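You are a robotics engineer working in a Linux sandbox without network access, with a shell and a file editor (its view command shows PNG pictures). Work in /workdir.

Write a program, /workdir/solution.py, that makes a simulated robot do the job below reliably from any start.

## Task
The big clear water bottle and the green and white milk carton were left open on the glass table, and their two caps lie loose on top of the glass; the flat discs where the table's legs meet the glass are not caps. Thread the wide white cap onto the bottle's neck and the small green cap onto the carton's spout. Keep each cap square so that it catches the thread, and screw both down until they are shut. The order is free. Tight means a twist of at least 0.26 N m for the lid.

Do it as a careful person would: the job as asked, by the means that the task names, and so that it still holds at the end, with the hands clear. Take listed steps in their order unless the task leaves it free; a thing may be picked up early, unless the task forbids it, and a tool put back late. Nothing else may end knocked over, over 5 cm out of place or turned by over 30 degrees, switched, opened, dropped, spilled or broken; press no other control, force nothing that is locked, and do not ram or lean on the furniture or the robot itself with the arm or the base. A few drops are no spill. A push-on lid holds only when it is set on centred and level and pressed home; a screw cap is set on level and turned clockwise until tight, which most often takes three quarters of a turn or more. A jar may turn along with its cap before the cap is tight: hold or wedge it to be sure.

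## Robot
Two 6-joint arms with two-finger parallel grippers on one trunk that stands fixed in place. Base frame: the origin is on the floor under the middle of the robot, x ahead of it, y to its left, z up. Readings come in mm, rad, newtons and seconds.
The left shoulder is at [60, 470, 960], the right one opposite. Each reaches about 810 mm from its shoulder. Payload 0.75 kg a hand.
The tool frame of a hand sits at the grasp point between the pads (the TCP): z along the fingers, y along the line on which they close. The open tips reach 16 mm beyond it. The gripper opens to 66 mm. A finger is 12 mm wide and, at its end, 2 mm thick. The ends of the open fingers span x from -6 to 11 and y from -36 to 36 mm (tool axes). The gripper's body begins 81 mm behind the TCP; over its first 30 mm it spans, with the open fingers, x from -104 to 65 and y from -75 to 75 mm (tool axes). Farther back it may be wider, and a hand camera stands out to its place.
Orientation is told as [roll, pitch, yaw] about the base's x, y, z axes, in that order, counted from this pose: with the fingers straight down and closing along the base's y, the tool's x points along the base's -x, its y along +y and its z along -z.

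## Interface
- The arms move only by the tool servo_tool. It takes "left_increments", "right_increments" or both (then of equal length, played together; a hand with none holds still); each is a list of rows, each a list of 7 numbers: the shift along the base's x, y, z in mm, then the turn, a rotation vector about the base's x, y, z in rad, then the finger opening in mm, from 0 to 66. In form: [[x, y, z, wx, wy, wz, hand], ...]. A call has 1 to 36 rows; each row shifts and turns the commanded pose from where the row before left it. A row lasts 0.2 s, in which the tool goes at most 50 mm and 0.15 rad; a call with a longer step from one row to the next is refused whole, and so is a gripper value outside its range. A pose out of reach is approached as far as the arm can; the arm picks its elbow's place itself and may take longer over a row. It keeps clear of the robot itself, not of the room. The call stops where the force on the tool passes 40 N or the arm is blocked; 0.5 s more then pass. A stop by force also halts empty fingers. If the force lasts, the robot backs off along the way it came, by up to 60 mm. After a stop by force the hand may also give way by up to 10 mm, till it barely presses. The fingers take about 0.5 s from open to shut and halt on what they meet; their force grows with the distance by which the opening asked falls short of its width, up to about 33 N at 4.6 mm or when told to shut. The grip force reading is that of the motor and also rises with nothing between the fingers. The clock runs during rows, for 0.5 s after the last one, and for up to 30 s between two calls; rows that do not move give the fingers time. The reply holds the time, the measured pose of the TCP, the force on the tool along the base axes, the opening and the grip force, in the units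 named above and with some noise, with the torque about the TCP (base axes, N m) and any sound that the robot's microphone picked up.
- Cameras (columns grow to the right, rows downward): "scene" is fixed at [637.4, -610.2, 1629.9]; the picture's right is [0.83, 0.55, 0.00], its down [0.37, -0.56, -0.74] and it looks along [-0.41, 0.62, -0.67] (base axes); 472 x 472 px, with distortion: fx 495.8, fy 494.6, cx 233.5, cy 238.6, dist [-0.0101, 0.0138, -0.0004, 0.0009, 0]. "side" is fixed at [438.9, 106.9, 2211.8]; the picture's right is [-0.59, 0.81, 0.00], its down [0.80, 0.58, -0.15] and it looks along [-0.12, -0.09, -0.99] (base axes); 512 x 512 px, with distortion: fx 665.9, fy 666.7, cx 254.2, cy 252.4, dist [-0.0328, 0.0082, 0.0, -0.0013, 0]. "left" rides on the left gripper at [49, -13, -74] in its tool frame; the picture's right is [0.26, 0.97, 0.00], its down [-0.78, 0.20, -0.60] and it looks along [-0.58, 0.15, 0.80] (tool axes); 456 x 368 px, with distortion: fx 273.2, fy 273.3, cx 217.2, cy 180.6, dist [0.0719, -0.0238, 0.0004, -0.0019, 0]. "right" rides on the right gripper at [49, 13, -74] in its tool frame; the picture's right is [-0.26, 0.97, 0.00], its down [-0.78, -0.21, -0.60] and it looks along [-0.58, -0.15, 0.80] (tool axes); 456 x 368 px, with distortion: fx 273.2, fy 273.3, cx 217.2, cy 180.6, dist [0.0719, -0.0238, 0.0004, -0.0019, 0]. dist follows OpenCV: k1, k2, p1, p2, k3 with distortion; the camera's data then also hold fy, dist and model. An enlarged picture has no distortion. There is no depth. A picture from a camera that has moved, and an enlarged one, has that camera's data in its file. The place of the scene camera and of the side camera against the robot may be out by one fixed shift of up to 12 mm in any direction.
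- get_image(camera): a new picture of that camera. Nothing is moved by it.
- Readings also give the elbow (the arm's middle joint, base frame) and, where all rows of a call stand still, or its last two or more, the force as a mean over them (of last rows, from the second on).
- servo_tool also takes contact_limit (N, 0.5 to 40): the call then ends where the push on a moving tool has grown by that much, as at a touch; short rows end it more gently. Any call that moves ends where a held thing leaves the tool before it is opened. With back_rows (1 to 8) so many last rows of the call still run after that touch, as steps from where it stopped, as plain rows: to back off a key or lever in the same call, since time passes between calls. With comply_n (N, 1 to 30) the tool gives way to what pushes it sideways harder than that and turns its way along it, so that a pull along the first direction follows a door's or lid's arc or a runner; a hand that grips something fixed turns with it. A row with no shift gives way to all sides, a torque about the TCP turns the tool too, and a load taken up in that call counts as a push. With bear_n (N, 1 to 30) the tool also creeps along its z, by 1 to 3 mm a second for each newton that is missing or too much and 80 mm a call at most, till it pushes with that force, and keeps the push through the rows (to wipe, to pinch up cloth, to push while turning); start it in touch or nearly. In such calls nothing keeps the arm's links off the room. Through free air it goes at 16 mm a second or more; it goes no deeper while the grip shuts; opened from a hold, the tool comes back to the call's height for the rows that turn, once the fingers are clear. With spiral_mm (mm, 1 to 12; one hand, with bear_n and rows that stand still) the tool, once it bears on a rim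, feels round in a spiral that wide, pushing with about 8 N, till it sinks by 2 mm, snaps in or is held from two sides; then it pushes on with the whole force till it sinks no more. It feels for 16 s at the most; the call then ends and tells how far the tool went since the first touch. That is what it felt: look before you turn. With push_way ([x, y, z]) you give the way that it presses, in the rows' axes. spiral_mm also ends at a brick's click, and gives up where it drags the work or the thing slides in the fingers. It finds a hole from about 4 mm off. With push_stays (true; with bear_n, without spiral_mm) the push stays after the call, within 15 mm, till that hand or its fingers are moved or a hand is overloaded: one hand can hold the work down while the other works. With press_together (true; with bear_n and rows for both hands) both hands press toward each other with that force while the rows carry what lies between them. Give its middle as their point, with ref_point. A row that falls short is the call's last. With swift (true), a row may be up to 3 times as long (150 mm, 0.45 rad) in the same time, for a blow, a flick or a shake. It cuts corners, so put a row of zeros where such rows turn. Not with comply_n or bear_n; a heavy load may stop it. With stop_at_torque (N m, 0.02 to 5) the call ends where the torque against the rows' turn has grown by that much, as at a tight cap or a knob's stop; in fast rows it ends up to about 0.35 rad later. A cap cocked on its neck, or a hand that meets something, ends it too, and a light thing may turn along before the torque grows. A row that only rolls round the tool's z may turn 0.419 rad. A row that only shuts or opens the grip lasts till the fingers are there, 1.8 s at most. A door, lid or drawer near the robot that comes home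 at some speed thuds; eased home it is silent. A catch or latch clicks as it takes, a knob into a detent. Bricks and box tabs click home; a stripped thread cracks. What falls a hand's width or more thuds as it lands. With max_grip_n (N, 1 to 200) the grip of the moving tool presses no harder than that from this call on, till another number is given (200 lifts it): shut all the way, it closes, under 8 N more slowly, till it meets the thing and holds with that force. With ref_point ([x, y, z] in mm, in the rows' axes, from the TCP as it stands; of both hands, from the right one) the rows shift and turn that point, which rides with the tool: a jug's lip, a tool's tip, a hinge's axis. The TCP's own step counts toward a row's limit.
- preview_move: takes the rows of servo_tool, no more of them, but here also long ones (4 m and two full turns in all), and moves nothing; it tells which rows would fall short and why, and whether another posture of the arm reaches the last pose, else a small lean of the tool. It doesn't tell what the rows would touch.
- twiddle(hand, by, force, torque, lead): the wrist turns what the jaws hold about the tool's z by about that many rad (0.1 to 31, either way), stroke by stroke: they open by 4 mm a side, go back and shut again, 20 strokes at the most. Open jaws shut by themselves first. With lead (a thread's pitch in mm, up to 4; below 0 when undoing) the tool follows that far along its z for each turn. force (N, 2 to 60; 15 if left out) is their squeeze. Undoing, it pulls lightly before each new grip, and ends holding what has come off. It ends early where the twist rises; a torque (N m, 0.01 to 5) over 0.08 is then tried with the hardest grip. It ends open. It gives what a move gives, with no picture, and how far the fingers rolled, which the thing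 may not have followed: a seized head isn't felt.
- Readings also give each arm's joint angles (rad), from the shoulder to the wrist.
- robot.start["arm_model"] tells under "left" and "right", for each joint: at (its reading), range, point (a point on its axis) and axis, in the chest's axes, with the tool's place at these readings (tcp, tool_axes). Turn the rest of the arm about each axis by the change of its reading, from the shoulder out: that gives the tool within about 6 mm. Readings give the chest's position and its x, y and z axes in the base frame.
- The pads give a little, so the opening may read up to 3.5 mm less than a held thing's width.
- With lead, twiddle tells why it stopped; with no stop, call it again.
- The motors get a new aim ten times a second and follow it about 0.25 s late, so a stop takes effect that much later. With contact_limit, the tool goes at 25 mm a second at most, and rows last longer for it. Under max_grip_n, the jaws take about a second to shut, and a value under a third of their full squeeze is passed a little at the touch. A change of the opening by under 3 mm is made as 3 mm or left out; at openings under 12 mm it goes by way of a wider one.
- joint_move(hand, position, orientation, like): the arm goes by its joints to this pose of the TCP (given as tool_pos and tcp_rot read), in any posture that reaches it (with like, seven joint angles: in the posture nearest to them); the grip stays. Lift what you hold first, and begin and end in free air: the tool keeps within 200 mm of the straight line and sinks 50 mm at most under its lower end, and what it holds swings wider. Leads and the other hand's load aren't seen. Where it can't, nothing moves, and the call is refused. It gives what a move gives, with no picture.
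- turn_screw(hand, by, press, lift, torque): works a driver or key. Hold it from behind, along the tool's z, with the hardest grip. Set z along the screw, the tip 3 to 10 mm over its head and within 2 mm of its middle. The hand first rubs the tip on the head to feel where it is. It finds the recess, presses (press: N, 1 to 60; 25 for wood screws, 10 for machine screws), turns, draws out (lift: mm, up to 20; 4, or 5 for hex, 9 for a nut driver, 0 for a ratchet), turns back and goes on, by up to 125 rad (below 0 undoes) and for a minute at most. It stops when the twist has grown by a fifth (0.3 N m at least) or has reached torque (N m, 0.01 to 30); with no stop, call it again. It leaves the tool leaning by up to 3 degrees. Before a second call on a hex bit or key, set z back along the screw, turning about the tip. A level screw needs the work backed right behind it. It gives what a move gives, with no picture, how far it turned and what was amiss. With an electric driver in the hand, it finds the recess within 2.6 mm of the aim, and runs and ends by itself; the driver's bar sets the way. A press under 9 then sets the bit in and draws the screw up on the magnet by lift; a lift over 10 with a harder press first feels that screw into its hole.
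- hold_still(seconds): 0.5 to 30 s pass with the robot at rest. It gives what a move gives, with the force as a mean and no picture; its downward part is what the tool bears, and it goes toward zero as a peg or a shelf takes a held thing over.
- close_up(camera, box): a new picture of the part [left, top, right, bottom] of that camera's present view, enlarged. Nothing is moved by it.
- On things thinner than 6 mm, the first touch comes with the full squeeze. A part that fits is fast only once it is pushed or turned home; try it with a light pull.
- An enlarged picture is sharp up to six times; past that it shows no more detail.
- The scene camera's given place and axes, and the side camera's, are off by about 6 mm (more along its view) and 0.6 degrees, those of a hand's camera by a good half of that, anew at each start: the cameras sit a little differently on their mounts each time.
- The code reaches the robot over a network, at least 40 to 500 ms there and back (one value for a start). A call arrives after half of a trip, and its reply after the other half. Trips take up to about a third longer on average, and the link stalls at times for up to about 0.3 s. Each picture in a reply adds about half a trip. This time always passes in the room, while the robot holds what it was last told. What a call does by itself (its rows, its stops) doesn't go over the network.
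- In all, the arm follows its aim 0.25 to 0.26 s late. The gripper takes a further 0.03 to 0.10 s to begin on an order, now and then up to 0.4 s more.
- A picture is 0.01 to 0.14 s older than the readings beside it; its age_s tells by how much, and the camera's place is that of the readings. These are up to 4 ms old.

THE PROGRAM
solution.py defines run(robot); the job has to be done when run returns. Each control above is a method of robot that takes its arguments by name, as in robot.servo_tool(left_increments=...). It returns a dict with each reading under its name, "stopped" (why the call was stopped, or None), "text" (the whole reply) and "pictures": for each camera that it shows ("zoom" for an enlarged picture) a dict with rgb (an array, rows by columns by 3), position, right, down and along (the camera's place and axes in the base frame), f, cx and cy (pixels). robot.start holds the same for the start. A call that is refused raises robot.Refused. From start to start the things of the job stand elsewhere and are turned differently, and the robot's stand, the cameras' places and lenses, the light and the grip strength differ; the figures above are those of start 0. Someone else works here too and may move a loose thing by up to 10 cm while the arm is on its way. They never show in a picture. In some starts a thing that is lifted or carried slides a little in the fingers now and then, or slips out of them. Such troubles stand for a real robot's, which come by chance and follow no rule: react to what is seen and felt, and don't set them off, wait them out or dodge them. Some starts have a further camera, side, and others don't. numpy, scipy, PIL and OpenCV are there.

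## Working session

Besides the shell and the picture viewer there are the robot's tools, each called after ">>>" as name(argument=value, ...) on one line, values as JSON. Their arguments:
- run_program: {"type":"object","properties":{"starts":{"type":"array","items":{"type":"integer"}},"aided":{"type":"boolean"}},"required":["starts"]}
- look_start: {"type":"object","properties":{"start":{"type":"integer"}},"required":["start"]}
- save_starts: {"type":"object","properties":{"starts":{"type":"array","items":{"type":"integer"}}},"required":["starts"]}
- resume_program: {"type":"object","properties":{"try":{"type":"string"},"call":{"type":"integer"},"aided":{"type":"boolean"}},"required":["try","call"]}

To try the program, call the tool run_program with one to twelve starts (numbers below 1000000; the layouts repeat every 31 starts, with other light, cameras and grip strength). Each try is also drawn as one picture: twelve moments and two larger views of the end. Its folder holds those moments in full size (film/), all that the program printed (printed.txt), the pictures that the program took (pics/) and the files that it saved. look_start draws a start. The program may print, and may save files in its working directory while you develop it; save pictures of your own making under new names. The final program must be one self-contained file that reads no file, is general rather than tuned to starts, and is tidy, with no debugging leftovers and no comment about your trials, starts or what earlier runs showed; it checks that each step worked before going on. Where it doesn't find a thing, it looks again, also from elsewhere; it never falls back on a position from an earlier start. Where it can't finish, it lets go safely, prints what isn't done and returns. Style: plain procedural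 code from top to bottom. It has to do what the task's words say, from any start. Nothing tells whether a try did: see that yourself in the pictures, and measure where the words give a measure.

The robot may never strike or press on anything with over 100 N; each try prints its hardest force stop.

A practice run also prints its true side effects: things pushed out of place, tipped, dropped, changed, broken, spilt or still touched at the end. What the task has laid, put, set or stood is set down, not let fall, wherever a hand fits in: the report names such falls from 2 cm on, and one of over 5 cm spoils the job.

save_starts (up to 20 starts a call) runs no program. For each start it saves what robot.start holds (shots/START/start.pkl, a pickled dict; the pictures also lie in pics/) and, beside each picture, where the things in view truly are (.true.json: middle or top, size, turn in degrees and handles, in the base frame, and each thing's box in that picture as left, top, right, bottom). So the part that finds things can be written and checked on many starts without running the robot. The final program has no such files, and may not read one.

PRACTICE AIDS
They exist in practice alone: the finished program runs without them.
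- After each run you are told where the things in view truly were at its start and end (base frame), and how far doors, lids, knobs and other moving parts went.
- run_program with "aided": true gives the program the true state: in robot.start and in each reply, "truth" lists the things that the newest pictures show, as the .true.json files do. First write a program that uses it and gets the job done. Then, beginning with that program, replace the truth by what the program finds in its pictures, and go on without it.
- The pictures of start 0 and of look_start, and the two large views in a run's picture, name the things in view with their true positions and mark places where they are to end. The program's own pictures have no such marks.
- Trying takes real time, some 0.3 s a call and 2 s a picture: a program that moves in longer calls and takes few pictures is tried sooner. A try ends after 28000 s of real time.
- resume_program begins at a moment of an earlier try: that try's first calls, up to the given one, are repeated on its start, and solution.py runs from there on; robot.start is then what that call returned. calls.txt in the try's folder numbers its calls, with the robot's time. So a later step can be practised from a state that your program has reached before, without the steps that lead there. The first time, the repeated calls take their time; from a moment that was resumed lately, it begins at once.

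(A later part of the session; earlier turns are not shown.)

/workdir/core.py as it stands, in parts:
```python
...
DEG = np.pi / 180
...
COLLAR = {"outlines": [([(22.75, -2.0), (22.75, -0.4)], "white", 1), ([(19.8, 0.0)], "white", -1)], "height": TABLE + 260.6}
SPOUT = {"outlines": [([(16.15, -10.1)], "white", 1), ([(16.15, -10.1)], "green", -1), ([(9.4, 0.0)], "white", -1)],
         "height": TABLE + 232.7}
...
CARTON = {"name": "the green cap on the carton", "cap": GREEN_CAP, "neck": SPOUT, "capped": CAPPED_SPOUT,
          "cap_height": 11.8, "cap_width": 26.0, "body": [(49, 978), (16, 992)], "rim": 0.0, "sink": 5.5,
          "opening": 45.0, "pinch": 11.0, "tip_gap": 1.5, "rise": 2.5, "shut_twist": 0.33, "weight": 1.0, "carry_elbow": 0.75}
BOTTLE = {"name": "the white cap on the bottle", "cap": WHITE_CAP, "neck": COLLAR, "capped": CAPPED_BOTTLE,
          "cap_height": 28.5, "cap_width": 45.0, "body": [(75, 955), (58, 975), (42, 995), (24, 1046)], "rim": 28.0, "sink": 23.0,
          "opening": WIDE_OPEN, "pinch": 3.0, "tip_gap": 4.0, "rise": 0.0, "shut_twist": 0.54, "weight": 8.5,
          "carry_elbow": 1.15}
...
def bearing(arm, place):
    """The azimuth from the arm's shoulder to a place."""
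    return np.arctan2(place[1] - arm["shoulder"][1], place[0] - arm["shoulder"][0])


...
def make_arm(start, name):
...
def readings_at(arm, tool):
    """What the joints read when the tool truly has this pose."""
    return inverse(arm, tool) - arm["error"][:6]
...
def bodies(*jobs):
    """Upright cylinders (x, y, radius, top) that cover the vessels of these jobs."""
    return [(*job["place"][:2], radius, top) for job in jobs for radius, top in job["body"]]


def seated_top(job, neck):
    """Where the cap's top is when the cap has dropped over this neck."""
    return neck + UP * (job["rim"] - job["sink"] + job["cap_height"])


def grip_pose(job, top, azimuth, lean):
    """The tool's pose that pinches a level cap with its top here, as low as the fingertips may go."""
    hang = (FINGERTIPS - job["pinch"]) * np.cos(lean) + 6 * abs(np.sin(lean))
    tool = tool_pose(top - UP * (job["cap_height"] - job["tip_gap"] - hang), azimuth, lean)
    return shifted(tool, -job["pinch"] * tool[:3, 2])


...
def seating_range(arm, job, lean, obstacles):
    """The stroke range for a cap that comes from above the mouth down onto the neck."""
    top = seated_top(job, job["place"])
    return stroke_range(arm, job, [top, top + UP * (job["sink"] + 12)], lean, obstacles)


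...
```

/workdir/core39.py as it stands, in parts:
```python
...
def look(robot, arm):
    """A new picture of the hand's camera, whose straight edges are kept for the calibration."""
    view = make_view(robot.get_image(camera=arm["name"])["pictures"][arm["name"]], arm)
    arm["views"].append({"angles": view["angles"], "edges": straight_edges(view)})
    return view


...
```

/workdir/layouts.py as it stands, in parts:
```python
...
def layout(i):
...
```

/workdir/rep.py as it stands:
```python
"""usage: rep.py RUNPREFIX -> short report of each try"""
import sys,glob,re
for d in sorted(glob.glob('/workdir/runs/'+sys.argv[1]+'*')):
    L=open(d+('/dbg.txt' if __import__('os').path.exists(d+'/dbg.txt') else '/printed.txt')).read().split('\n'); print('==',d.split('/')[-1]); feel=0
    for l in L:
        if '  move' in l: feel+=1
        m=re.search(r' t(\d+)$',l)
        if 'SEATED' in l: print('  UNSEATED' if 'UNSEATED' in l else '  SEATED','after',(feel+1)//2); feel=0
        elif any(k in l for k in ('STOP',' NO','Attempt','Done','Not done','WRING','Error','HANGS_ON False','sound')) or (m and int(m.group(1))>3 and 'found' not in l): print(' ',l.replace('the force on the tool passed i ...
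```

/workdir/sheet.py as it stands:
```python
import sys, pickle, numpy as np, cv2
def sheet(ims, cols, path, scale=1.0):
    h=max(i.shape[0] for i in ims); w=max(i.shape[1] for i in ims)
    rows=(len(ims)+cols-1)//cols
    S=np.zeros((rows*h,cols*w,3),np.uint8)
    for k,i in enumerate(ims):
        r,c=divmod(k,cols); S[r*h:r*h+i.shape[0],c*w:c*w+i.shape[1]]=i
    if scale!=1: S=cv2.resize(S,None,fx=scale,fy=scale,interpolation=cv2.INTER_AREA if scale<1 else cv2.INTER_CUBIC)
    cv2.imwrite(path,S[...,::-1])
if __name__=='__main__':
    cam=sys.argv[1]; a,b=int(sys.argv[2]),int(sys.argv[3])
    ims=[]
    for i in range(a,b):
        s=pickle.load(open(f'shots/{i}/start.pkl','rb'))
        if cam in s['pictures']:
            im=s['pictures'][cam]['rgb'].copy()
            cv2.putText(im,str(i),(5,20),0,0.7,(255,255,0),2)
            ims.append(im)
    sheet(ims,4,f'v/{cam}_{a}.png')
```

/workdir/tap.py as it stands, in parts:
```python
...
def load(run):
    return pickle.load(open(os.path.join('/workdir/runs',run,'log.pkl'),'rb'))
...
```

```bash
cd /workdir; grep -l spiral *.py old/* runs/*/calls.txt 2>/dev/null | head -20; ls runs | tr '\n' ' '; cat t_plan.py layouts.py; cat solution.py | head -70
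```

```text
003_start0 004_start3 005_start3 006_start3 007_start3 008_start1 008_start15 008_start3 010_start0 011_start1 011_start12 011_start18 011_start2 011_start26 011_start27 011_start29 011_start30 011_start5 011_start6 011_start8 012_start3 013_start3 014_start13 014_start15 014_start3 015_start3 016_start3 017_start15 018_start3 019_start3 020_start3 021_start3 022_start3 023_start3 024_start3 025_start3 026_start0 027_start0 028_start0 029_start0 030_start3 031_start0 032_start0 033_start0 034_start0 035_start0 036_start1 036_start2 036_start3 037_start1 038_start1 039_start19 039_start29 039_start3 039_start5 040_start3 041_start3 from layouts import *
from tap import load
from core import *
np.set_printoptions(precision=0,suppress=True)
st=load('036_start1')[0][2]; arms=[make_arm(st,h) for h in('left','right')]
for i in (0,1,2,5,6,12,15,18,27,29):
    T=layout(i)
    c=dict(CARTON,place=np.r_[T['carton'][:2],SPOUT['height']],cap_places=[np.r_[T['gc'][:2],GREEN_CAP['height']]],seated=False)
    b=dict(BOTTLE,place=np.r_[T['bottle'][:2],COLLAR['height']],cap_places=[np.r_[T['wc'][:2],WHITE_CAP['height']]],seated=False)
    out=f'{i}'
    for job,other in ((c,b),(b,c)):
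        arm=max(arms,key=lambda a:plan_pick(a,job,job['cap_places'][0],other)[0]); m,az,lean=plan_pick(arm,job,job['cap_places'][0],other)
        f,l=seating_range(arm,job,lean,bodies(other)); top=seated_top(job,job['place']); s=plan_spot(arm,job,top,other)
        out+=f' | {arm["name"][0]} m{m:.0f} lean{lean/DEG:.0f} rng{(f-l)/DEG:.0f} shift{s[:2]} e{readings_at(arm,grip_pose(job,top+s,0,0))[2]:.2f}'
        if s.any():
            f,l,le=plan_carry(arm,job,top,top+s,other); out+=f' carry lean{le/DEG:.0f} rng{(f-l)/DEG:.0f} e{readings_at(arm,grip_pose(job,top+20*UP,(f+l)/2,le))[2]:.2f}'
        job['seated']=True
    print(out)
import pickle,json,glob,numpy as np
def layout(i):
    T={}
    for f in glob.glob(f'/workdir/shots/{i}/pics/*.true.json'):
        for t in json.load(open(f))['things']:
            n={'big water bottle':'bottle','milk carton':'carton'}.get(t['name']) or (('wc' if max(t['size'])>38 else 'gc') if t['name']=='lid' else None)
            if n: T[n]=np.array([*t['centre'][:2],t['yaw']],float)
    if 'wc' not in T: T['wc']=np.array([T['bottle'][0]-120,T['bottle'][1]-130,0])
    if 'gc' not in T: T['gc']=np.array([T['bottle'][0]-140,T['bottle'][1]+100,0])
    return T
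import sys; sys.path.insert(0,'/workdir')
from tap import *
import core39 as C
from core39 import *
CALL=263
class Quit(BaseException): pass
def run(robot):
    R=Tap(robot,'039_start3',CALL); f=C.bring_within_reach
    def g(rb,arm,job,other):
        if R.n<CALL: return f(rb,arm,job,other)
        z=R.truth['bottle']['yaw']-R.truth['wc']['yaw']-job['turned']/DEG
        def show(t,s=None): print(R.n,t,(s or '')[:18],held_top(arm).round(1),(arm['angles'][1:3]).round(2),'F',arm['force'].round(),'Mz %.2f'%arm['moment'][2],'turned %.0f rel %.0f'%(job['turned']/DEG,(R.truth['bottle']['yaw']-R.truth['wc']['yaw']-z)%360),R.tr('bottle'))
        lean=45*DEG
        first,last=stroke_range(arm,job,[job['place']],lean,bodies(other)); b=bearing(arm,job['place']); print((first-b)/DEG,(last-b)/DEG)
        while job['turned']<FREE_RUN-5*DEG:
            regrip(R,arm,job,other,first,lean); turn_cap(R,arm,job,first,max(last,first-FREE_RUN+job['turned']),lean); show('free')
        for k in range(2):
            regrip(R,arm,job,other,b+8*DEG,lean); show('grip')
            for p in (10,20): follow(R,arm,[arm['angles']],p,1); show(f'press {p}')
            az=azimuth_of(arm,b)
            while az>last+5*DEG and job['turned']<THREAD+25*DEG:
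                here=np.r_[job['place'][:2],held_top(arm)[2]]
                s=send(R,arm,rows_through(arm,[readings_at(arm,cap_pose(arm,here,a,lean)) for a in np.linspace(az,az-7*DEG,3)[1:]],22,1),22)
                job['turned']+=az-azimuth_of(arm,b); az=azimuth_of(arm,b); show('%.0f'%((az-b)/DEG),s)
            if job['turned']>=THREAD+25*DEG: break
        let_go(R,arm,job); print(R.tr('wc','bottle'))
        raise Quit
    C.bring_within_reach=g
    try: C.run(R)
    except Quit: pass
    finally: R.save()
```

```bash
cd /workdir; cat tap.py; grep -v "measure\|held \|settle" runs/039_start19/dbg.txt 2>/dev/null | cut -c1-190 | head -80 || true; ls runs/039_start19
```

```text
"""Development only: records the calls of a try, replays them on a resume or offline, prints true states."""
import pickle, os, cv2, numpy as np, copy
np.set_printoptions(precision=2,suppress=True,linewidth=200)
def load(run):
    return pickle.load(open(os.path.join('/workdir/runs',run,'log.pkl'),'rb'))
def full(reply):
    r=dict(reply); r['pictures']={k:(p if 'rgb' in p else dict(p,rgb=cv2.imdecode(p['png'],1))) for k,p in reply.get('pictures',{}).items()}
    return r
class End(BaseException): pass
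class Refused(Exception): pass
class Tap:
    def __init__(s,robot=None,replay=None,calls=None):
        s.r=robot; s.old=load(replay) if replay else None
        s.n=0; s.upto=(calls if calls is not None else len(s.old)-1) if replay else 0
        s.start=s.old[0][2] if replay else robot.start
        s.log=[('start',{},s.start)]; s.last=s.start; s.state=s.start
        s.Refused=robot.Refused if robot else Refused; s.truth={}; s.note(s.start)
    def note(s,r):
        for t in r.get('truth',[]):
            n={'big water bottle':'bottle','milk carton':'carton'}.get(t['name']) or (('wc' if max(t['size'])>38 else 'gc') if t['name']=='lid' else None)
            if n: s.truth[n]=t
    def tr(s,*names):
        return ' '.join(f"{n}{[round(x) for x in t['centre']]} y{t['yaw']:.0f} t{t['tilt']:.0f}" for n in names for t in [s.truth.get(n)] if t)
    def __getattr__(s,name):
        def call(**kw):
            s.n+=1
            if s.n<=s.upto:
                m,k,r=s.old[s.n]
                if m!=name: raise End(f'replay differs at {s.n}: {m} was called, now {name}')
                s.log.append((m,k,r)); r=full(r)
            elif s.r is None: raise End('end of log')
            else:
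                r=getattr(s.r,name)(**kw); lean=dict(r)
                lean['pictures']={k:{**{a:b for a,b in p.items() if a!='rgb'},'png':cv2.imencode('.png',p['rgb'])[1]} for k,p in r.get('pictures',{}).items()}
                s.log.append((name,kw,lean))
            s.last=r; s.note(r)
            if 'left_tool_pos' in r: s.state=r
            return r
        return call
    def save(s):
        if s.r is not None: pickle.dump(s.log,open('log.pkl','wb'))
calls.txt
film
film.png
fits.pkl
fits.png
log.pkl
pics
printed.txt
solution.py
```

```bash
cd /workdir; grep -l "spiral\|bear_n" runs/*/solution.py | head -20; grep -v "measure\|held \|settle" runs/039_start19/printed.txt | cut -c1-170 | head -90; tail -2 runs/039_start19/calls.txt
```

```text
runs/006_start3/solution.py
runs/007_start3/solution.py
runs/019_start3/solution.py
runs/020_start3/solution.py
runs/021_start3/solution.py
[7|17] found [(array([382., 212., 983.]), [[290.0, 154.0], [416.0, 256.0], [486.0, 254.0]]), (array([ 430.,   54., 1011.]), [[312.0, -80.0], [282.0, 240.0], [458.0, 272.0
[7|17] plan left 4.0 250 -20
[7|17] plan right -inf 0 0
[22|47] neck [382.55 210.12 982.6 ] err [-0.3  0.2 -0.1  1.4  0.4  1.3  0.   0.2  0. ] [ 3.1 -0.9 -1. ]
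[22|47] plan left 4.0 250 -20
[38|67] FETCH_CAP  [382.5 210.1 982.6] tw 0.00 rel 0 turned 0 gc[289, 150, 772] y-90 t0 carton[382, 208, 866] y76 t0
[47|86]   move [ 1.9 -1.8  0.9] gc[384, 206, 984] y146 t1 carton[383, 207, 867] y76 t1
[47|86] SEATED rel 0 turned 0 gc[384, 206, 984] y146 t1 carton[383, 207, 867] y76 t1
[51|93] TURN_CAP  [385.2 210.  989. ] tw 0.00 rel 63 turned 69 gc[384, 208, 983] y78 t0 carton[385, 208, 867] y71 t0
[52|96] LIFT_VESSEL  [385.2 210.  989. ] tw 0.00 rel 63 turned 69 gc[384, 206, 1003] y78 t1 carton[385, 207, 886] y71 t1
[53|96] HANGS_ON True [385.2 210.  989. ] tw 0.00 rel 63 turned 69 gc[384, 206, 1003] y78 t1 carton[385, 207, 886] y71 t1
[55|99] SET_DOWN  [384.6 207.5 989.8] tw 0.00 rel 62 turned 69 gc[384, 205, 984] y79 t1 carton[383, 209, 867] y71 t2
[61|110] TURN_CAP  [384.4 207.7 988.8] tw 0.00 rel 155 turned 185 gc[384, 205, 983] y-35 t1 carton[387, 205, 867] y50 t1
[64|116] LET_GO  [384.4 207.7 988.8] tw 0.00 rel 156 turned 185 gc[390, 204, 982] y-35 t0 carton[390, 204, 866] y51 t0
[71|129] REGRIP  [390.1 206.2 987.8] tw 0.00 rel 156 turned 185 gc[390, 204, 982] y-35 t0 carton[390, 204, 866] y51 t0
[72|131] TURN_CAP  [391.1 205.6 987.6] tw 0.00 rel 195 turned 225 gc[391, 204, 982] y-75 t0 carton[390, 204, 867] y50 t0
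[75|136] LET_GO  [391.1 205.6 987.6] tw 0.00 rel 196 turned 225 gc[390, 204, 982] y-75 t0 carton[390, 204, 866] y51 t0
[82|146] REGRIP  [389.9 206.1 989.1] tw 0.00 rel 195 turned 225 gc[390, 204, 982] y-75 t0 carton[390, 204, 866] y50 t0
[83|148]   press 10.0 [390.1 206.2 989. ] [-9.5  7.8 11.9] tw -0.08 rel 195 turned 225 gc[390, 204, 982] y-75 t0 carton[390, 204, 866] y50 t0
[84|149]   press 20.0 [390.1 206.  988.8] [-4.2  4.9 24.6] tw -0.08 rel 195 turned 225 gc[390, 204, 982] y-75 t0 carton[390, 204, 866] y50 t0
[85|150]   press 20.0 [390.2 206.2 988.5] [-7.4  3.3 21. ] tw -0.03 rel 216 turned 225 gc[390, 204, 982] y-96 t0 carton[390, 204, 867] y50 t0
[86|152]   press 20.0 [390.3 206.2 988.2] [-3.2  1.9 23.7] tw -0.01 rel 236 turned 245 gc[390, 203, 981] y-116 t0 carton[390, 204, 867] y50 t0
[87|153]   press 20.0 [390.5 206.1 988.2] [-13.4  11.1  14.5] tw -0.03 rel 244 turned 265 gc[390, 203, 981] y-124 t0 carton[390, 203, 867] y50 t0
[88|155]   press 20.0 [390.6 206.3 988.1] [-4.1  4.1 23.6] tw 0.07 rel 251 turned 272 gc[390, 203, 981] y-131 t0 carton[390, 204, 867] y50 t0
[89|156]   press 20.0 [390.9 206.6 988.1] [-6.6  5.7 21. ] tw 0.14 rel 257 turned 279 gc[391, 204, 981] y-138 t0 carton[390, 204, 867] y49 t0
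[90|157]   press 20.117058160625138 [391.7 207.  987.9] [-1.7  3.  20.9] tw 0.21 rel 261 turned 286 gc[391, 204, 981] y-144 t0 carton[391, 204, 866] y47 t0
[91|158]   press 21.067748262007854 [391.8 206.9 987.8] [-10.5  10.8  17.8] tw 0.25 rel 266 turned 292 gc[391, 204, 981] y-150 t0 carton[391, 204, 866] y46 t0
[92|160]   press 22.006042165601347 [391.8 206.5 987.7] [-9.9  9.5 20.6] tw 0.34 rel 270 turned 298 gc[391, 203, 981] y-156 t0 carton[391, 203, 866] y44 t0
[92|160] WRING  [391.8 206.5 988.2] tw 0.34 rel 270 turned 270 gc[391, 203, 981] y-156 t0 carton[391, 203, 866] y44 t0
[95|164] LET_GO  [391.8 206.5 988.2] tw 0.34 rel 270 turned 270 gc[392, 203, 981] y-156 t0 carton[392, 203, 866] y44 t0
[96|164] plan_carry [ 121. -204.    0.]
[103|174] REGRIP  [391.8 205.6 988.4] tw 0.34 rel 270 turned 270 gc[392, 203, 981] y-156 t0 carton[392, 203, 866] y44 t0
[104|177] LIFT_VESSEL  [391.8 205.6 988.4] tw 0.34 rel 270 turned 270 gc[391, 202, 1001] y-156 t0 carton[392, 202, 887] y44 t0
[105|177] HANGS_ON True [391.8 205.6 988.4] tw 0.34 rel 270 turned 270 gc[391, 202, 1001] y-156 t0 carton[392, 202, 887] y44 t0
[108|182] SET_DOWN  [383.2 208.8 989. ] tw 0.34 rel 270 turned 270 gc[383, 207, 982] y-122 t1 carton[381, 208, 867] y78 t1
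[108|182] CARRY_VESSEL True [383.2 208.8 989. ] tw 0.34 rel 270 turned 270 gc[383, 207, 982] y-122 t1 carton[381, 208, 867] y78 t1
[111|187] LET_GO  [383.2 208.8 989. ] tw 0.34 rel 270 turned 270 gc[379, 209, 981] y-122 t0 carton[379, 209, 866] y78 t0
[112|187] plan left 8.0 310 25
[112|187] plan right -0.6 90 50
[127|214] neck [ 431.1    52.69 1011.22] err [-0.3  0.2 -0.2  1.4  0.5  1.4  0.   0.2  0. ] [ 2.8 -0.8 -0.8]
[127|214] plan left 8.0 310 25
[149|241] FETCH_CAP  [ 431.1   52.7 1011.2] tw 0.00 rel 0 turned 0 wc[308, -79, 775] y-90 t1 bottle[430, 50, 894] y-90 t0
[164|262]   move [ 0.8  0.8 18.8] wc[431, 51, 1049] y-44 t0 bottle[430, 50, 894] y-90 t0
[165|264] SEATED rel 0 turned 0 wc[429, 52, 1031] y-44 t0 bottle[429, 51, 894] y-90 t0
[169|272] TURN_CAP  [ 428.6   53.3 1044.2] tw 0.00 rel 67 turned 70 wc[427, 51, 1030] y-114 t0 bottle[427, 51, 894] y-93 t0
[171|275] TURN_CAP  [ 429.    53.3 1043.8] tw 0.00 rel 87 turned 90 wc[428, 51, 1030] y-134 t0 bottle[427, 51, 894] y-93 t0
[171|275] plan_carry [  17. -113.   40.]
[174|280] LET_GO  [ 429.    53.3 1043.8] tw 0.00 rel 87 turned 90 wc[427, 51, 1030] y-134 t0 bottle[427, 51, 894] y-93 t0
[184|294] REGRIP  [ 426.6   55.  1044.6] tw 0.00 rel 87 turned 90 wc[427, 51, 1030] y-134 t0 bottle[427, 51, 894] y-93 t0
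[185|296] LIFT_VESSEL  [ 426.6   55.  1044.6] tw 0.00 rel 87 turned 90 wc[425, 52, 1050] y-134 t0 bottle[425, 51, 914] y-93 t0
[186|296] HANGS_ON True [ 426.6   55.  1044.6] tw 0.00 rel 87 turned 90 wc[425, 52, 1050] y-134 t0 bottle[425, 51, 914] y-93 t0
[189|304] SET_DOWN  [ 347.2   65.8 1045.6] tw 0.00 rel 87 turned 90 wc[348, 62, 1031] y-134 t1 bottle[347, 65, 895] y-93 t1
[189|304] CARRY_VESSEL True [ 347.2   65.8 1045.6] tw 0.00 rel 87 turned 90 wc[348, 62, 1031] y-134 t1 bottle[347, 65, 895] y-93 t1
[192|309] LET_GO  [ 347.2   65.8 1045.6] tw 0.00 rel 87 turned 90 wc[346, 67, 1030] y-134 t0 bottle[346, 67, 894] y-93 t0
[199|322] REGRIP  [ 347.8   68.7 1045.1] tw 0.00 rel 87 turned 90 wc[346, 67, 1030] y-134 t0 bottle[346, 67, 894] y-93 t0
[203|331] TURN_CAP  [ 349.5   69.4 1043.9] tw 0.00 rel 217 turned 225 wc[349, 67, 1028] y92 t0 bottle[349, 67, 894] y-97 t0
[206|335] LET_GO  [ 349.5   69.4 1043.9] tw 0.00 rel 217 turned 225 wc[349, 68, 1028] y92 t0 bottle[349, 67, 894] y-97 t0
[214|346] REGRIP  [ 350.7   68.9 1042.3] tw 0.00 rel 217 turned 225 wc[349, 67, 1028] y92 t0 bottle[349, 67, 894] y-97 t0
[215|347]   press 10.0 [ 350.8   69.2 1042.1] [-9.8 14.7 11. ] tw -0.07 rel 217 turned 225 wc[349, 67, 1028] y92 t0 bottle[349, 67, 894] y-97 t0
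[216|349]   press 20.0 [ 350.9   69.2 1041.9] [-8.6 10.  18.1] tw 0.01 rel 217 turned 225 wc[349, 67, 1028] y92 t0 bottle[349, 67, 894] y-97 t0
[217|350]   press 20.0 [ 350.9   69.1 1041.8] [ 4.7 -8.  32.9] tw 0.01 rel 237 turned 225 wc[349, 67, 1028] y72 t0 bottle[349, 67, 894] y-97 t0
[218|352]   press 20.0 [ 350.9   68.8 1041.7] [-11.1  13.4  11. ] tw 0.32 rel 256 turned 245 wc[349, 67, 1028] y53 t0 bottle[349, 67, 894] y-97 t0
[219|353]   press 20.0 [ 351.1   69.  1041.7] [-15.7  20.7  12.8] tw 0.38 rel 261 turned 264 wc[350, 67, 1028] y47 t0 bottle[350, 67, 894] y-98 t0
[220|354]   press 20.0 [ 351.2   68.9 1041.7] [-0.4  0.8 23.3] tw 0.47 rel 267 turned 270 wc[350, 67, 1027] y41 t0 bottle[350, 67, 894] y-98 t0
[221|356]   press 20.0 [ 350.9   68.4 1041.7] [-6.1 10.7 18.2] tw 0.48 rel 270 turned 275 wc[350, 67, 1027] y36 t0 bottle[350, 67, 894] y-100 t0
[222|357]   press 20.0 [ 350.4   67.6 1041.8] [-1.6  0.9 22.8] tw 0.59 rel 270 turned 281 wc[349, 66, 1027] y30 t0 bottle[349, 66, 894] y-106 t0
[222|357] WRING  [ 350.4   67.6 1042.3] tw 0.59 rel 270 turned 270 wc[349, 66, 1027] y30 t0 bottle[349, 66, 894] y-106 t0
[225|362] LET_GO  [ 350.4   67.6 1042.3] tw 0.59 rel 270 turned 270 wc[349, 66, 1027] y30 t0 bottle[349, 66, 894] y-106 t0
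[226|362] plan_carry [  16. -114.   40.]
[234|374] REGRIP  [ 349.8   68.9 1042. ] tw 0.59 rel 270 turned 270 wc[349, 66, 1027] y30 t0 bottle[349, 66, 894] y-106 t0
[235|377] LIFT_VESSEL  [ 349.8   68.9 1042. ] tw 0.59 rel 270 turned 270 wc[347, 67, 1047] y30 t0 bottle[346, 66, 913] y-106 t0
[236|377] HANGS_ON True [ 349.8   68.9 1042. ] tw 0.59 rel 270 turned 270 wc[347, 67, 1047] y30 t0 bottle[346, 66, 913] y-106 t0
[239|384] SET_DOWN  [ 430.7   51.8 1042.5] tw 0.59 rel 270 turned 270 wc[430, 49, 1028] y47 t1 bottle[429, 50, 895] y-89 t1
[239|384] CARRY_VESSEL True [ 430.7   51.8 1042.5] tw 0.59 rel 270 turned 270 wc[430, 49, 1028] y47 t1 bottle[429, 50, 895] y-89 t1
[242|389] LET_GO  [ 430.7   51.8 1042.5] tw 0.59 rel 270 turned 270 wc[427, 51, 1027] y47 t0 bottle[427, 51, 894] y-89 t0
Done: the green cap on the carton is shut, with a twist of 0.34 N m.
Done: the white cap on the bottle is shut, with a twist of 0.59 N m.
243 389.5 s close_up
244 394.1 s servo_tool
```

```bash
cd /workdir; for r in 006 007 019 020 021; do echo == $r; grep -n "spiral\|bear_n" runs/${r}_start3/solution.py | cut -c1-220; grep -i "felt\|spiral\|since the first" runs/${r}_start3/printed.txt | cut -c1-300 | head -5; done
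```

```text
== 006
16:        g.go(h,g.cmd[h],still=10,bear_n=5,tag='bear'); g.cmd[h]=g.read(h); look()
17:        g.go(h,g.cmd[h],still=5,bear_n=8,spiral_mm=4,tag='spiral'); g.cmd[h]=g.read(h); look()
  56.3 spiral     l p [461.2 148.  994.4] err [-3.7 -2.  -0.5] [-1.32 -1.74  0.  ] F [ 17.9 -15.1  23.1] M [ 0.09  0.15 -0.04] w 23.6 30.3  ['the left tool went since the first touch: [-3.8, -1.9, -0.8]']
== 007
6:        raw(g,h,[[0,0,0,0,0,0,0]]*5,'bear',bear_n=12); tr2(g,'milk carton',27)
9:            raw(g,h,[[0,0,0,0,0,-0.1,0]]*3,'turn',bear_n=12); tr2(g,'milk carton',27)
== 019
36:        st=send(R,arm,[np.zeros(6)]*10,bear_n=4,push_way=[0,0,-1]); say(off,f0,'->',foot(),arm['force'],st,R.tr('gc','carton'))
== 020
40:    st=send(R,arm,[np.zeros(6)]*8,bear_n=5,push_way=[0,0,-1]); say('bear',foot(),arm['force'],st,R.tr('gc','carton'))
43:        st=send(R,arm,[[0,0,0,0,0,-0.105]]*5,bear_n=5,push_way=[0,0,-1],stop_at_torque=0.4)
== 021
40:    st=send(R,arm,[np.zeros(6)]*8,bear_n=5,push_way=[0,0,-1]); say('bear',foot(),arm['force'],st,R.tr('gc','carton'))
43:        st=send(R,arm,[[0,0,0,0,0,-0.105]]*5,bear_n=5,push_way=[0,0,-1],stop_at_torque=0.4)
47:        st=send(R,arm,[np.zeros(6)]*6,bear_n=bear,push_way=[0,0,-1]); say('bear',bear,foot(),arm['force'],arm['moment'],st)
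49:            st=send(R,arm,[[0,0,0,0,0,-0.035]]*2,bear_n=bear,push_way=[0,0,-1])
```

```bash
cd /workdir; cat > t_geo.py <<'EOF'
from layouts import *
from tap import load
from core import *
np.set_printoptions(precision=0,suppress=True)
st=load('036_start1')[0][2]; arms=[make_arm(st,h) for h in('left','right')]
print(arms[0]['links'],arms[0]['shoulder'],arms[1]['shoulder'])
for i in range(31):
    T=layout(i)
    c=dict(CARTON,place=np.r_[T['carton'][:2],SPOUT['height']])
    b=dict(BOTTLE,place=np.r_[T['bottle'][:2],COLLAR['height']])
    out=f"{i:2d} c{T['carton']} gc{T['gc'][:2]} b{T['bottle'][:2]} wc{T['wc'][:2]}"
    for job,other in ((c,b),(b,c)):
        top=seated_top(job,job['place']); out+=' |'
        for lean in (0,15,30,45):
            arm=arms[0]
            f,l=seating_range(arm,job,lean*DEG,bodies(other))
            e=readings_at(arm,grip_pose(job,top,bearing(arm,top),lean*DEG))[2]
            out+=f' {e:.2f}/{(f-l)/DEG:.0f}'
    print(out)
EOF
python3 t_geo.py
```

```text
[0, np.float64(305.8301652878604), np.float64(300.0034833131109), 0, np.float64(199.71594828656023), 0] [ 60. 470. 960.] [  60. -470.  960.]
 0 c[476. 197.  40.] gc[290. 100.] b[430.   0.] wc[ 310. -130.] | 0.87/330 1.21/240 1.50/210 1.74/200 | 0.00/0 0.00/0 0.82/50 1.18/100
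 1 c[480. 134.  97.] gc[290.  50.] b[430. -50.] wc[ 310. -180.] | 0.50/0 0.98/150 1.31/160 1.58/170 | 0.00/0 0.00/0 0.43/0 0.94/60
 2 c[383. 202.  17.] gc[290. 150.] b[430.  50.] wc[310. -80.] | 1.31/330 1.56/320 1.80/320 2.02/120 | 0.00/0 0.65/0 1.07/110 1.37/130
 3 c[467. 146. -35.] gc[290. 100.] b[430.   0.] wc[ 310. -130.] | 0.69/330 1.09/190 1.40/180 1.65/175 | 0.00/0 0.00/0 0.82/50 1.18/100
 4 c[477. 213. -48.] gc[290. 150.] b[430.  50.] wc[310. -80.] | 0.92/330 1.25/260 1.53/220 1.77/210 | 0.00/0 0.65/0 1.07/110 1.37/130
 5 c[331. 195.   5.] gc[340. 100.] b[480.   0.] wc[ 360. -130.] | 1.46/330 1.69/320 1.91/320 2.12/130 | 0.00/0 0.00/0 0.53/0 0.99/70
 6 c[436. 249.  18.] gc[290. 100.] b[462.  80.] wc[342. -50.] | 1.23/330 1.49/320 1.74/290 1.96/115 | 0.00/0 0.64/0 1.06/110 1.37/130
 7 c[ 432.  155. -180.] gc[290.  50.] b[430. -50.] wc[ 310. -180.] | 0.93/330 1.26/270 1.54/220 1.78/210 | 0.00/0 0.00/0 0.43/0 0.94/60
 8 c[317. 179. 152.] gc[290.  50.] b[430. -50.] wc[ 310. -180.] | 1.45/330 1.68/320 1.90/320 2.12/130 | 0.00/0 0.00/0 0.43/0 0.94/60
 9 c[343. 236.  23.] gc[290. 100.] b[430.   0.] wc[ 310. -130.] | 1.54/330 1.75/320 1.97/320 2.18/280 | 0.00/0 0.00/0 0.82/50 1.18/100
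10 c[316. 261.  23.] gc[290. 100.] b[430.   0.] wc[ 310. -130.] | 1.68/330 1.88/320 2.08/320 2.28/300 | 0.00/0 0.00/0 0.82/50 1.18/100
11 c[382. 186.  58.] gc[290. 100.] b[430.   0.] wc[ 310. -130.] | 1.26/330 1.52/320 1.76/300 1.99/120 | 0.00/0 0.00/0 0.82/50 1.18/100
12 c[525. 255. 171.] gc[290. 150.] b[430.  50.] wc[310. -80.] | 0.75/330 1.13/200 1.43/190 1.68/190 | 0.00/0 0.65/0 1.07/110 1.37/130
13 c[442. 211. 167.] gc[290.  50.] b[430. -50.] wc[ 310. -180.] | 1.09/330 1.38/330 1.64/260 1.88/110 | 0.00/0 0.00/0 0.43/0 0.94/60
14 c[ 303.  242. -179.] gc[290. 100.] b[430.   0.] wc[ 310. -130.] | 1.67/330 1.87/320 2.07/320 2.28/300 | 0.00/0 0.00/0 0.82/50 1.18/100
15 c[ 510.  250. -143.] gc[290. 100.] b[430.   0.] wc[ 310. -130.] | 0.84/330 1.19/230 1.48/200 1.73/200 | 0.00/0 0.00/0 0.82/50 1.18/100
16 c[330. 234. 130.] gc[290. 100.] b[430.   0.] wc[ 310. -130.] | 1.57/330 1.78/320 2.00/320 2.21/280 | 0.00/0 0.00/0 0.82/50 1.18/100
17 c[ 474.  165. -163.] gc[290. 100.] b[430.   0.] wc[ 310. -130.] | 0.74/330 1.12/200 1.42/190 1.68/190 | 0.00/0 0.00/0 0.82/50 1.18/100
18 c[ 387.  217. -148.] gc[290.  50.] b[448.  51.] wc[328. -79.] | 1.34/330 1.58/320 1.82/320 2.04/125 | 0.00/0 0.53/0 1.00/90 1.32/120
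19 c[382. 208.  76.] gc[290. 150.] b[430.  50.] wc[310. -80.] | 1.33/330 1.58/320 1.81/320 2.03/120 | 0.00/0 0.65/0 1.07/110 1.37/130
20 c[494. 248. -39.] gc[290. 150.] b[430.  50.] wc[310. -80.] | 0.93/330 1.26/270 1.54/220 1.78/210 | 0.00/0 0.65/0 1.07/110 1.37/130
21 c[407. 207.  43.] gc[290. 100.] b[430.   0.] wc[ 310. -130.] | 1.23/330 1.50/320 1.74/290 1.97/120 | 0.00/0 0.00/0 0.82/50 1.18/100
22 c[ 358.  242. -118.] gc[290. 100.] b[430.   0.] wc[ 310. -130.] | 1.50/330 1.73/320 1.95/320 2.16/130 | 0.00/0 0.00/0 0.82/50 1.18/100
23 c[ 437.  160. -141.] gc[290. 100.] b[430.   0.] wc[ 310. -130.] | 0.93/330 1.26/270 1.54/220 1.78/210 | 0.00/0 0.00/0 0.82/50 1.18/100
24 c[ 329.  243. -156.] gc[290. 100.] b[430.   0.] wc[ 310. -130.] | 1.60/330 1.81/320 2.02/320 2.22/290 | 0.00/0 0.00/0 0.82/50 1.18/100
25 c[322. 238.  45.] gc[290. 100.] b[430.   0.] wc[ 310. -130.] | 1.60/330 1.81/320 2.02/320 2.23/290 | 0.00/0 0.00/0 0.82/50 1.18/100
26 c[372. 165.  76.] gc[290. 100.] b[430.   0.] wc[ 310. -130.] | 1.23/330 1.49/320 1.74/290 1.96/115 | 0.00/0 0.00/0 0.82/50 1.18/100
27 c[444. 128.  10.] gc[290. 100.] b[430.   0.] wc[ 310. -130.] | 0.74/330 1.12/200 1.42/185 1.68/165 | 0.00/0 0.00/0 0.82/50 1.18/100
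28 c[418. 193. 111.] gc[290. 100.] b[430.   0.] wc[ 310. -130.] | 1.14/330 1.42/330 1.68/270 1.91/115 | 0.00/0 0.00/0 0.82/50 1.18/100
29 c[332. 225. 150.] gc[290. 150.] b[491. 150.] wc[371.  20.] | 1.54/330 1.76/320 1.97/320 2.18/280 | 0.18/0 0.83/70 1.19/130 1.47/150
30 c[409. 188. -47.] gc[290.  50.] b[430. -50.] wc[ 310. -180.] | 1.16/330 1.44/320 1.69/280 1.92/115 | 0.00/0 0.00/0 0.43/0 0.94/60
```

```bash
cd /workdir; for r in 033 034 035 036 037 038 039; do python3 rep.py $r 110 | grep "==\|SEATED"; done | tr '\n' ' ' | sed 's/==/\n/g'; echo; grep -h "plan left\|plan right" runs/039_start*/printed.txt | awk '{print $3,$4,$5,$6}' | tr '\n' ';'
```

```text
 033_start0   SEATED after 5   SEATED after 1 
 034_start0   SEATED after 5   SEATED after 1 
 035_start0   SEATED after 12   SEATED after 3 
 036_start1   SEATED after 4   SEATED after 1 
 036_start2   SEATED after 1   SEATED after 10 
 036_start3   SEATED after 1   SEATED after 4 
 037_start1 
 038_start1 
 039_start19   SEATED after 1   SEATED after 1 
 039_start29   SEATED after 1   SEATED after 4   SEATED after 5 
 039_start3   UNSEATED after 7   UNSEATED after 7   SEATED after 1   SEATED after 1 
 039_start5   UNSEATED after 7   SEATED after 3   UNSEATED after 7   SEATED after 2 
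left 4.0 250 -20;right -inf 0 0;left 4.0 250 -20;left 8.0 310 25;right -0.6 90 50;left 8.0 310 25;left -7.6 70 35;right -inf 0 0;left -10.2 70 35;left 9.0 280 20;right -inf 0 0;left 9.0 280 20;left 10.0 250 15;right -inf 0 0;left 18.0 260 0;left 0.3 300 35;right 6.0 110 35;right 6.0 110 35;left 5.2 30 30;right -inf 0 0;left 5.2 30 30;left -9.0 320 45;right 4.0 120 45;right 4.0 120 45;
```

```bash
cd /workdir; cat fitsio.py; python3 - <<'EOF'
from fitsio import *
import cv2, numpy as np
from sheet import sheet
from tap import load
L=load('039_start19')
ims=[]
for n,(m,k,r) in enumerate(L):
    if m in('get_image',) and n<40:
        p=list(r['pictures'].values())[0]; im=cv2.imdecode(p['png'],1); cv2.putText(im,str(n),(3,26),0,0.9,(255,255,0),2); ims.append(im)
print(len(ims))
sheet(ims[:9],3,'t.png')
EOF
```

```text
import pickle, cv2, numpy as np
def fits(run):
    F=pickle.load(open(f'/workdir/runs/{run}/fits.pkl','rb'))
    for o in F.values():
        v=o['view']; v['rgb']=cv2.imdecode(v.pop('png'),1); v['free']=cv2.imdecode(v.pop('mask'),0).astype(np.float32)/255
        rgb = cv2.GaussianBlur(v["rgb"].astype(np.float32), (0, 0), 0.7)
        v["white"] = np.log(rgb.min(2) + 12); v["green"] = np.log(rgb[..., 1] + 12) - np.log((rgb[..., 0] + rgb[..., 2]) / 2 + 12)
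    return F
10
```

View /workdir/t.png

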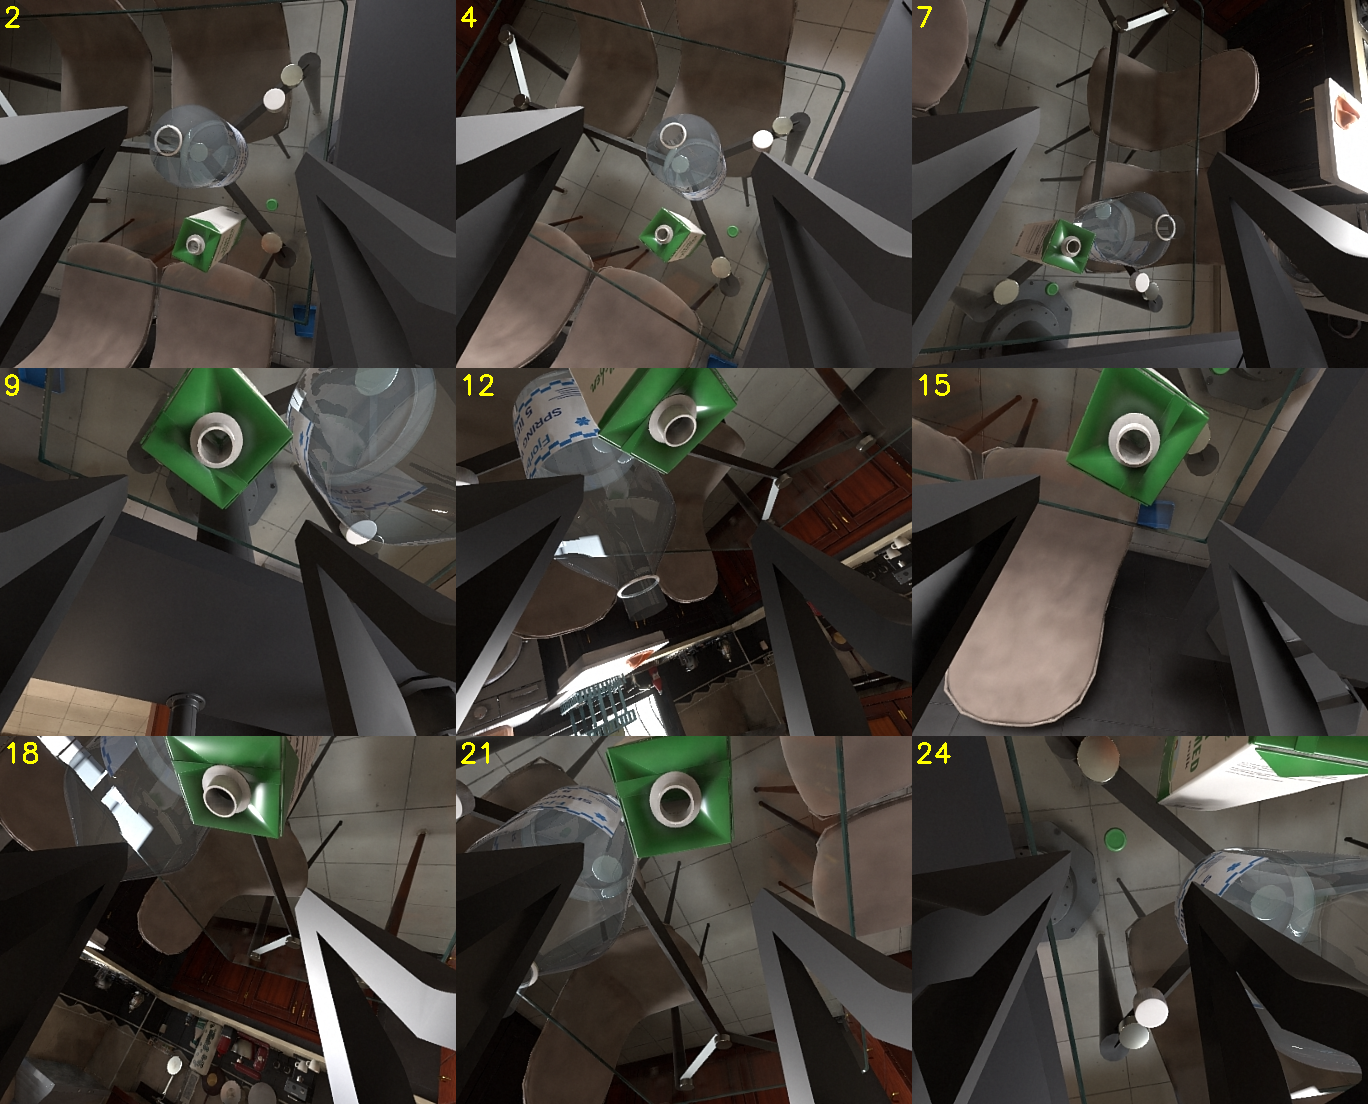

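```bash
cd /workdir; cat runs/041_start3/printed.txt | cut -c1-160; python3 - <<'EOF'
import glob,pickle,numpy as np
for d in sorted(glob.glob('runs/03[3-9]*/log.pkl')):
    L=pickle.load(open(d,'rb'))
    g=[(r[h+'_grasp_force'],r[h+'_width']) for m,k,r in L for h in('left','right') if h+'_width' in r and 15<r[h+'_width']<47 and r[h+'_grasp_force']>8]
    g=np.array(g)
    if len(g): print(d[5:17],np.median(g[:,0]),np.median(g[g[:,1]<30,1]) if (g[:,1]<30).any() else '',np.median(g[g[:,1]>30,1]) if (g[:,1]>30).any() else '')
EOF
```

```text
55.0 -55.0
279 free  [ 431.3    2.5 1043.5] [0.87 0.65] F [-11. -20.   2.] Mz 0.39 turned 180 rel 177 bottle[429, 1, 894] y-94 t0
303 free  [ 432.3    2.1 1042.4] [0.57 1.14] F [10.  8.  2.] Mz 0.00 turned 226 rel 224 bottle[429, 1, 894] y-94 t0
313 grip  [ 433.3    2.6 1041.8] [0.57 1.16] F [-0.  0.  5.] Mz 0.10 turned 226 rel 224 bottle[429, 1, 894] y-94 t0
314 press 10  [ 433.5    2.5 1041.9] [0.57 1.16] F [-9. -9. 13.] Mz -0.02 turned 226 rel 224 bottle[429, 1, 894] y-94 t0
315 press 20  [ 433.7    2.5 1041.8] [0.57 1.16] F [-1. -2. 28.] Mz 0.00 turned 226 rel 224 bottle[429, 1, 894] y-94 t0
316 1  [ 433.6    2.5 1041.6] [0.56 1.16] F [11. 11. 18.] Mz 0.05 turned 233 rel 231 bottle[429, 1, 894] y-94 t0
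317 -7  [ 434.     2.3 1041.6] [0.56 1.17] F [-14. -20.  18.] Mz 0.14 turned 241 rel 237 bottle[429, 1, 894] y-95 t0
318 -14  [ 433.8    2.4 1041.5] [0.58 1.14] F [-10. -18.  17.] Mz 0.25 turned 248 rel 244 bottle[429, 1, 894] y-95 t0
319 -21  [ 433.8    2.1 1041.4] [0.6  1.11] F [ -9. -21.  17.] Mz 0.45 turned 255 rel 251 bottle[429, 1, 894] y-95 t0
320 -28  [ 433.9    2.2 1041.5] [0.64 1.05] F [ -9. -21.  17.] Mz 0.63 turned 262 rel 258 bottle[429, 1, 894] y-95 t0
321 -35  [ 433.4    2.4 1041.5] [0.68 0.98] F [ -8. -21.  17.] Mz 0.73 turned 269 rel 263 bottle[429, 1, 894] y-97 t0
322 -42  [ 433.9    3.2 1041.5] [0.74 0.89] F [-10. -23.  17.] Mz 0.84 turned 276 rel 266 bottle[429, 2, 894] y-100 t0
323 -49  [ 433.9    3.3 1041.5] [0.8  0.77] F [-10. -24.  16.] Mz 0.72 turned 283 rel 269 bottle[429, 3, 894] y-104 t0
324 -55  [ 432.9    3.5 1041.5] [0.88 0.65] F [-10. -25.  15.] Mz 0.87 turned 289 rel 270 bottle[428, 3, 894] y-109 t0
338 grip  [ 432.7    6.8 1040.9] [0.58 1.13] F [-7. -9.  0.] Mz 0.07 turned 289 rel 270 bottle[428, 3, 894] y-110 t0
339 press 10  [ 433.2    6.9 1040.9] [0.58 1.13] F [ -7. -10.  13.] Mz 0.06 turned 289 rel 270 bottle[428, 3, 894] y-110 t0
340 press 20  [ 433.6    6.7 1041. ] [0.58 1.13] F [-13. -13.  20.] Mz -0.20 turned 289 rel 270 bottle[428, 3, 894] y-110 t0
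341 2  [ 432.1    8.8 1040.9] [0.58 1.13] F [13. 15. 20.] Mz 0.43 turned 296 rel 270 bottle[427, 6, 894] y-116 t0
wc[427, 6, 1027] y-50 t0 bottle[427, 6, 894] y-117 t0
033_start0/l 33.0 26.2 43.5
034_start0/l 33.0 26.2 43.5
035_start0/l 32.9 26.2 44.3
036_start1/l 29.0 26.1 44.5
036_start2/l 32.9 25.8 44.4
036_start3/l 30.0 26.3 43.650000000000006
039_start19/ 32.9 26.0 44.5
039_start29/ 20.0 26.2 44.6
039_start3/l 30.0 25.9 44.1
039_start5/l 32.95 26.1 43.9
```

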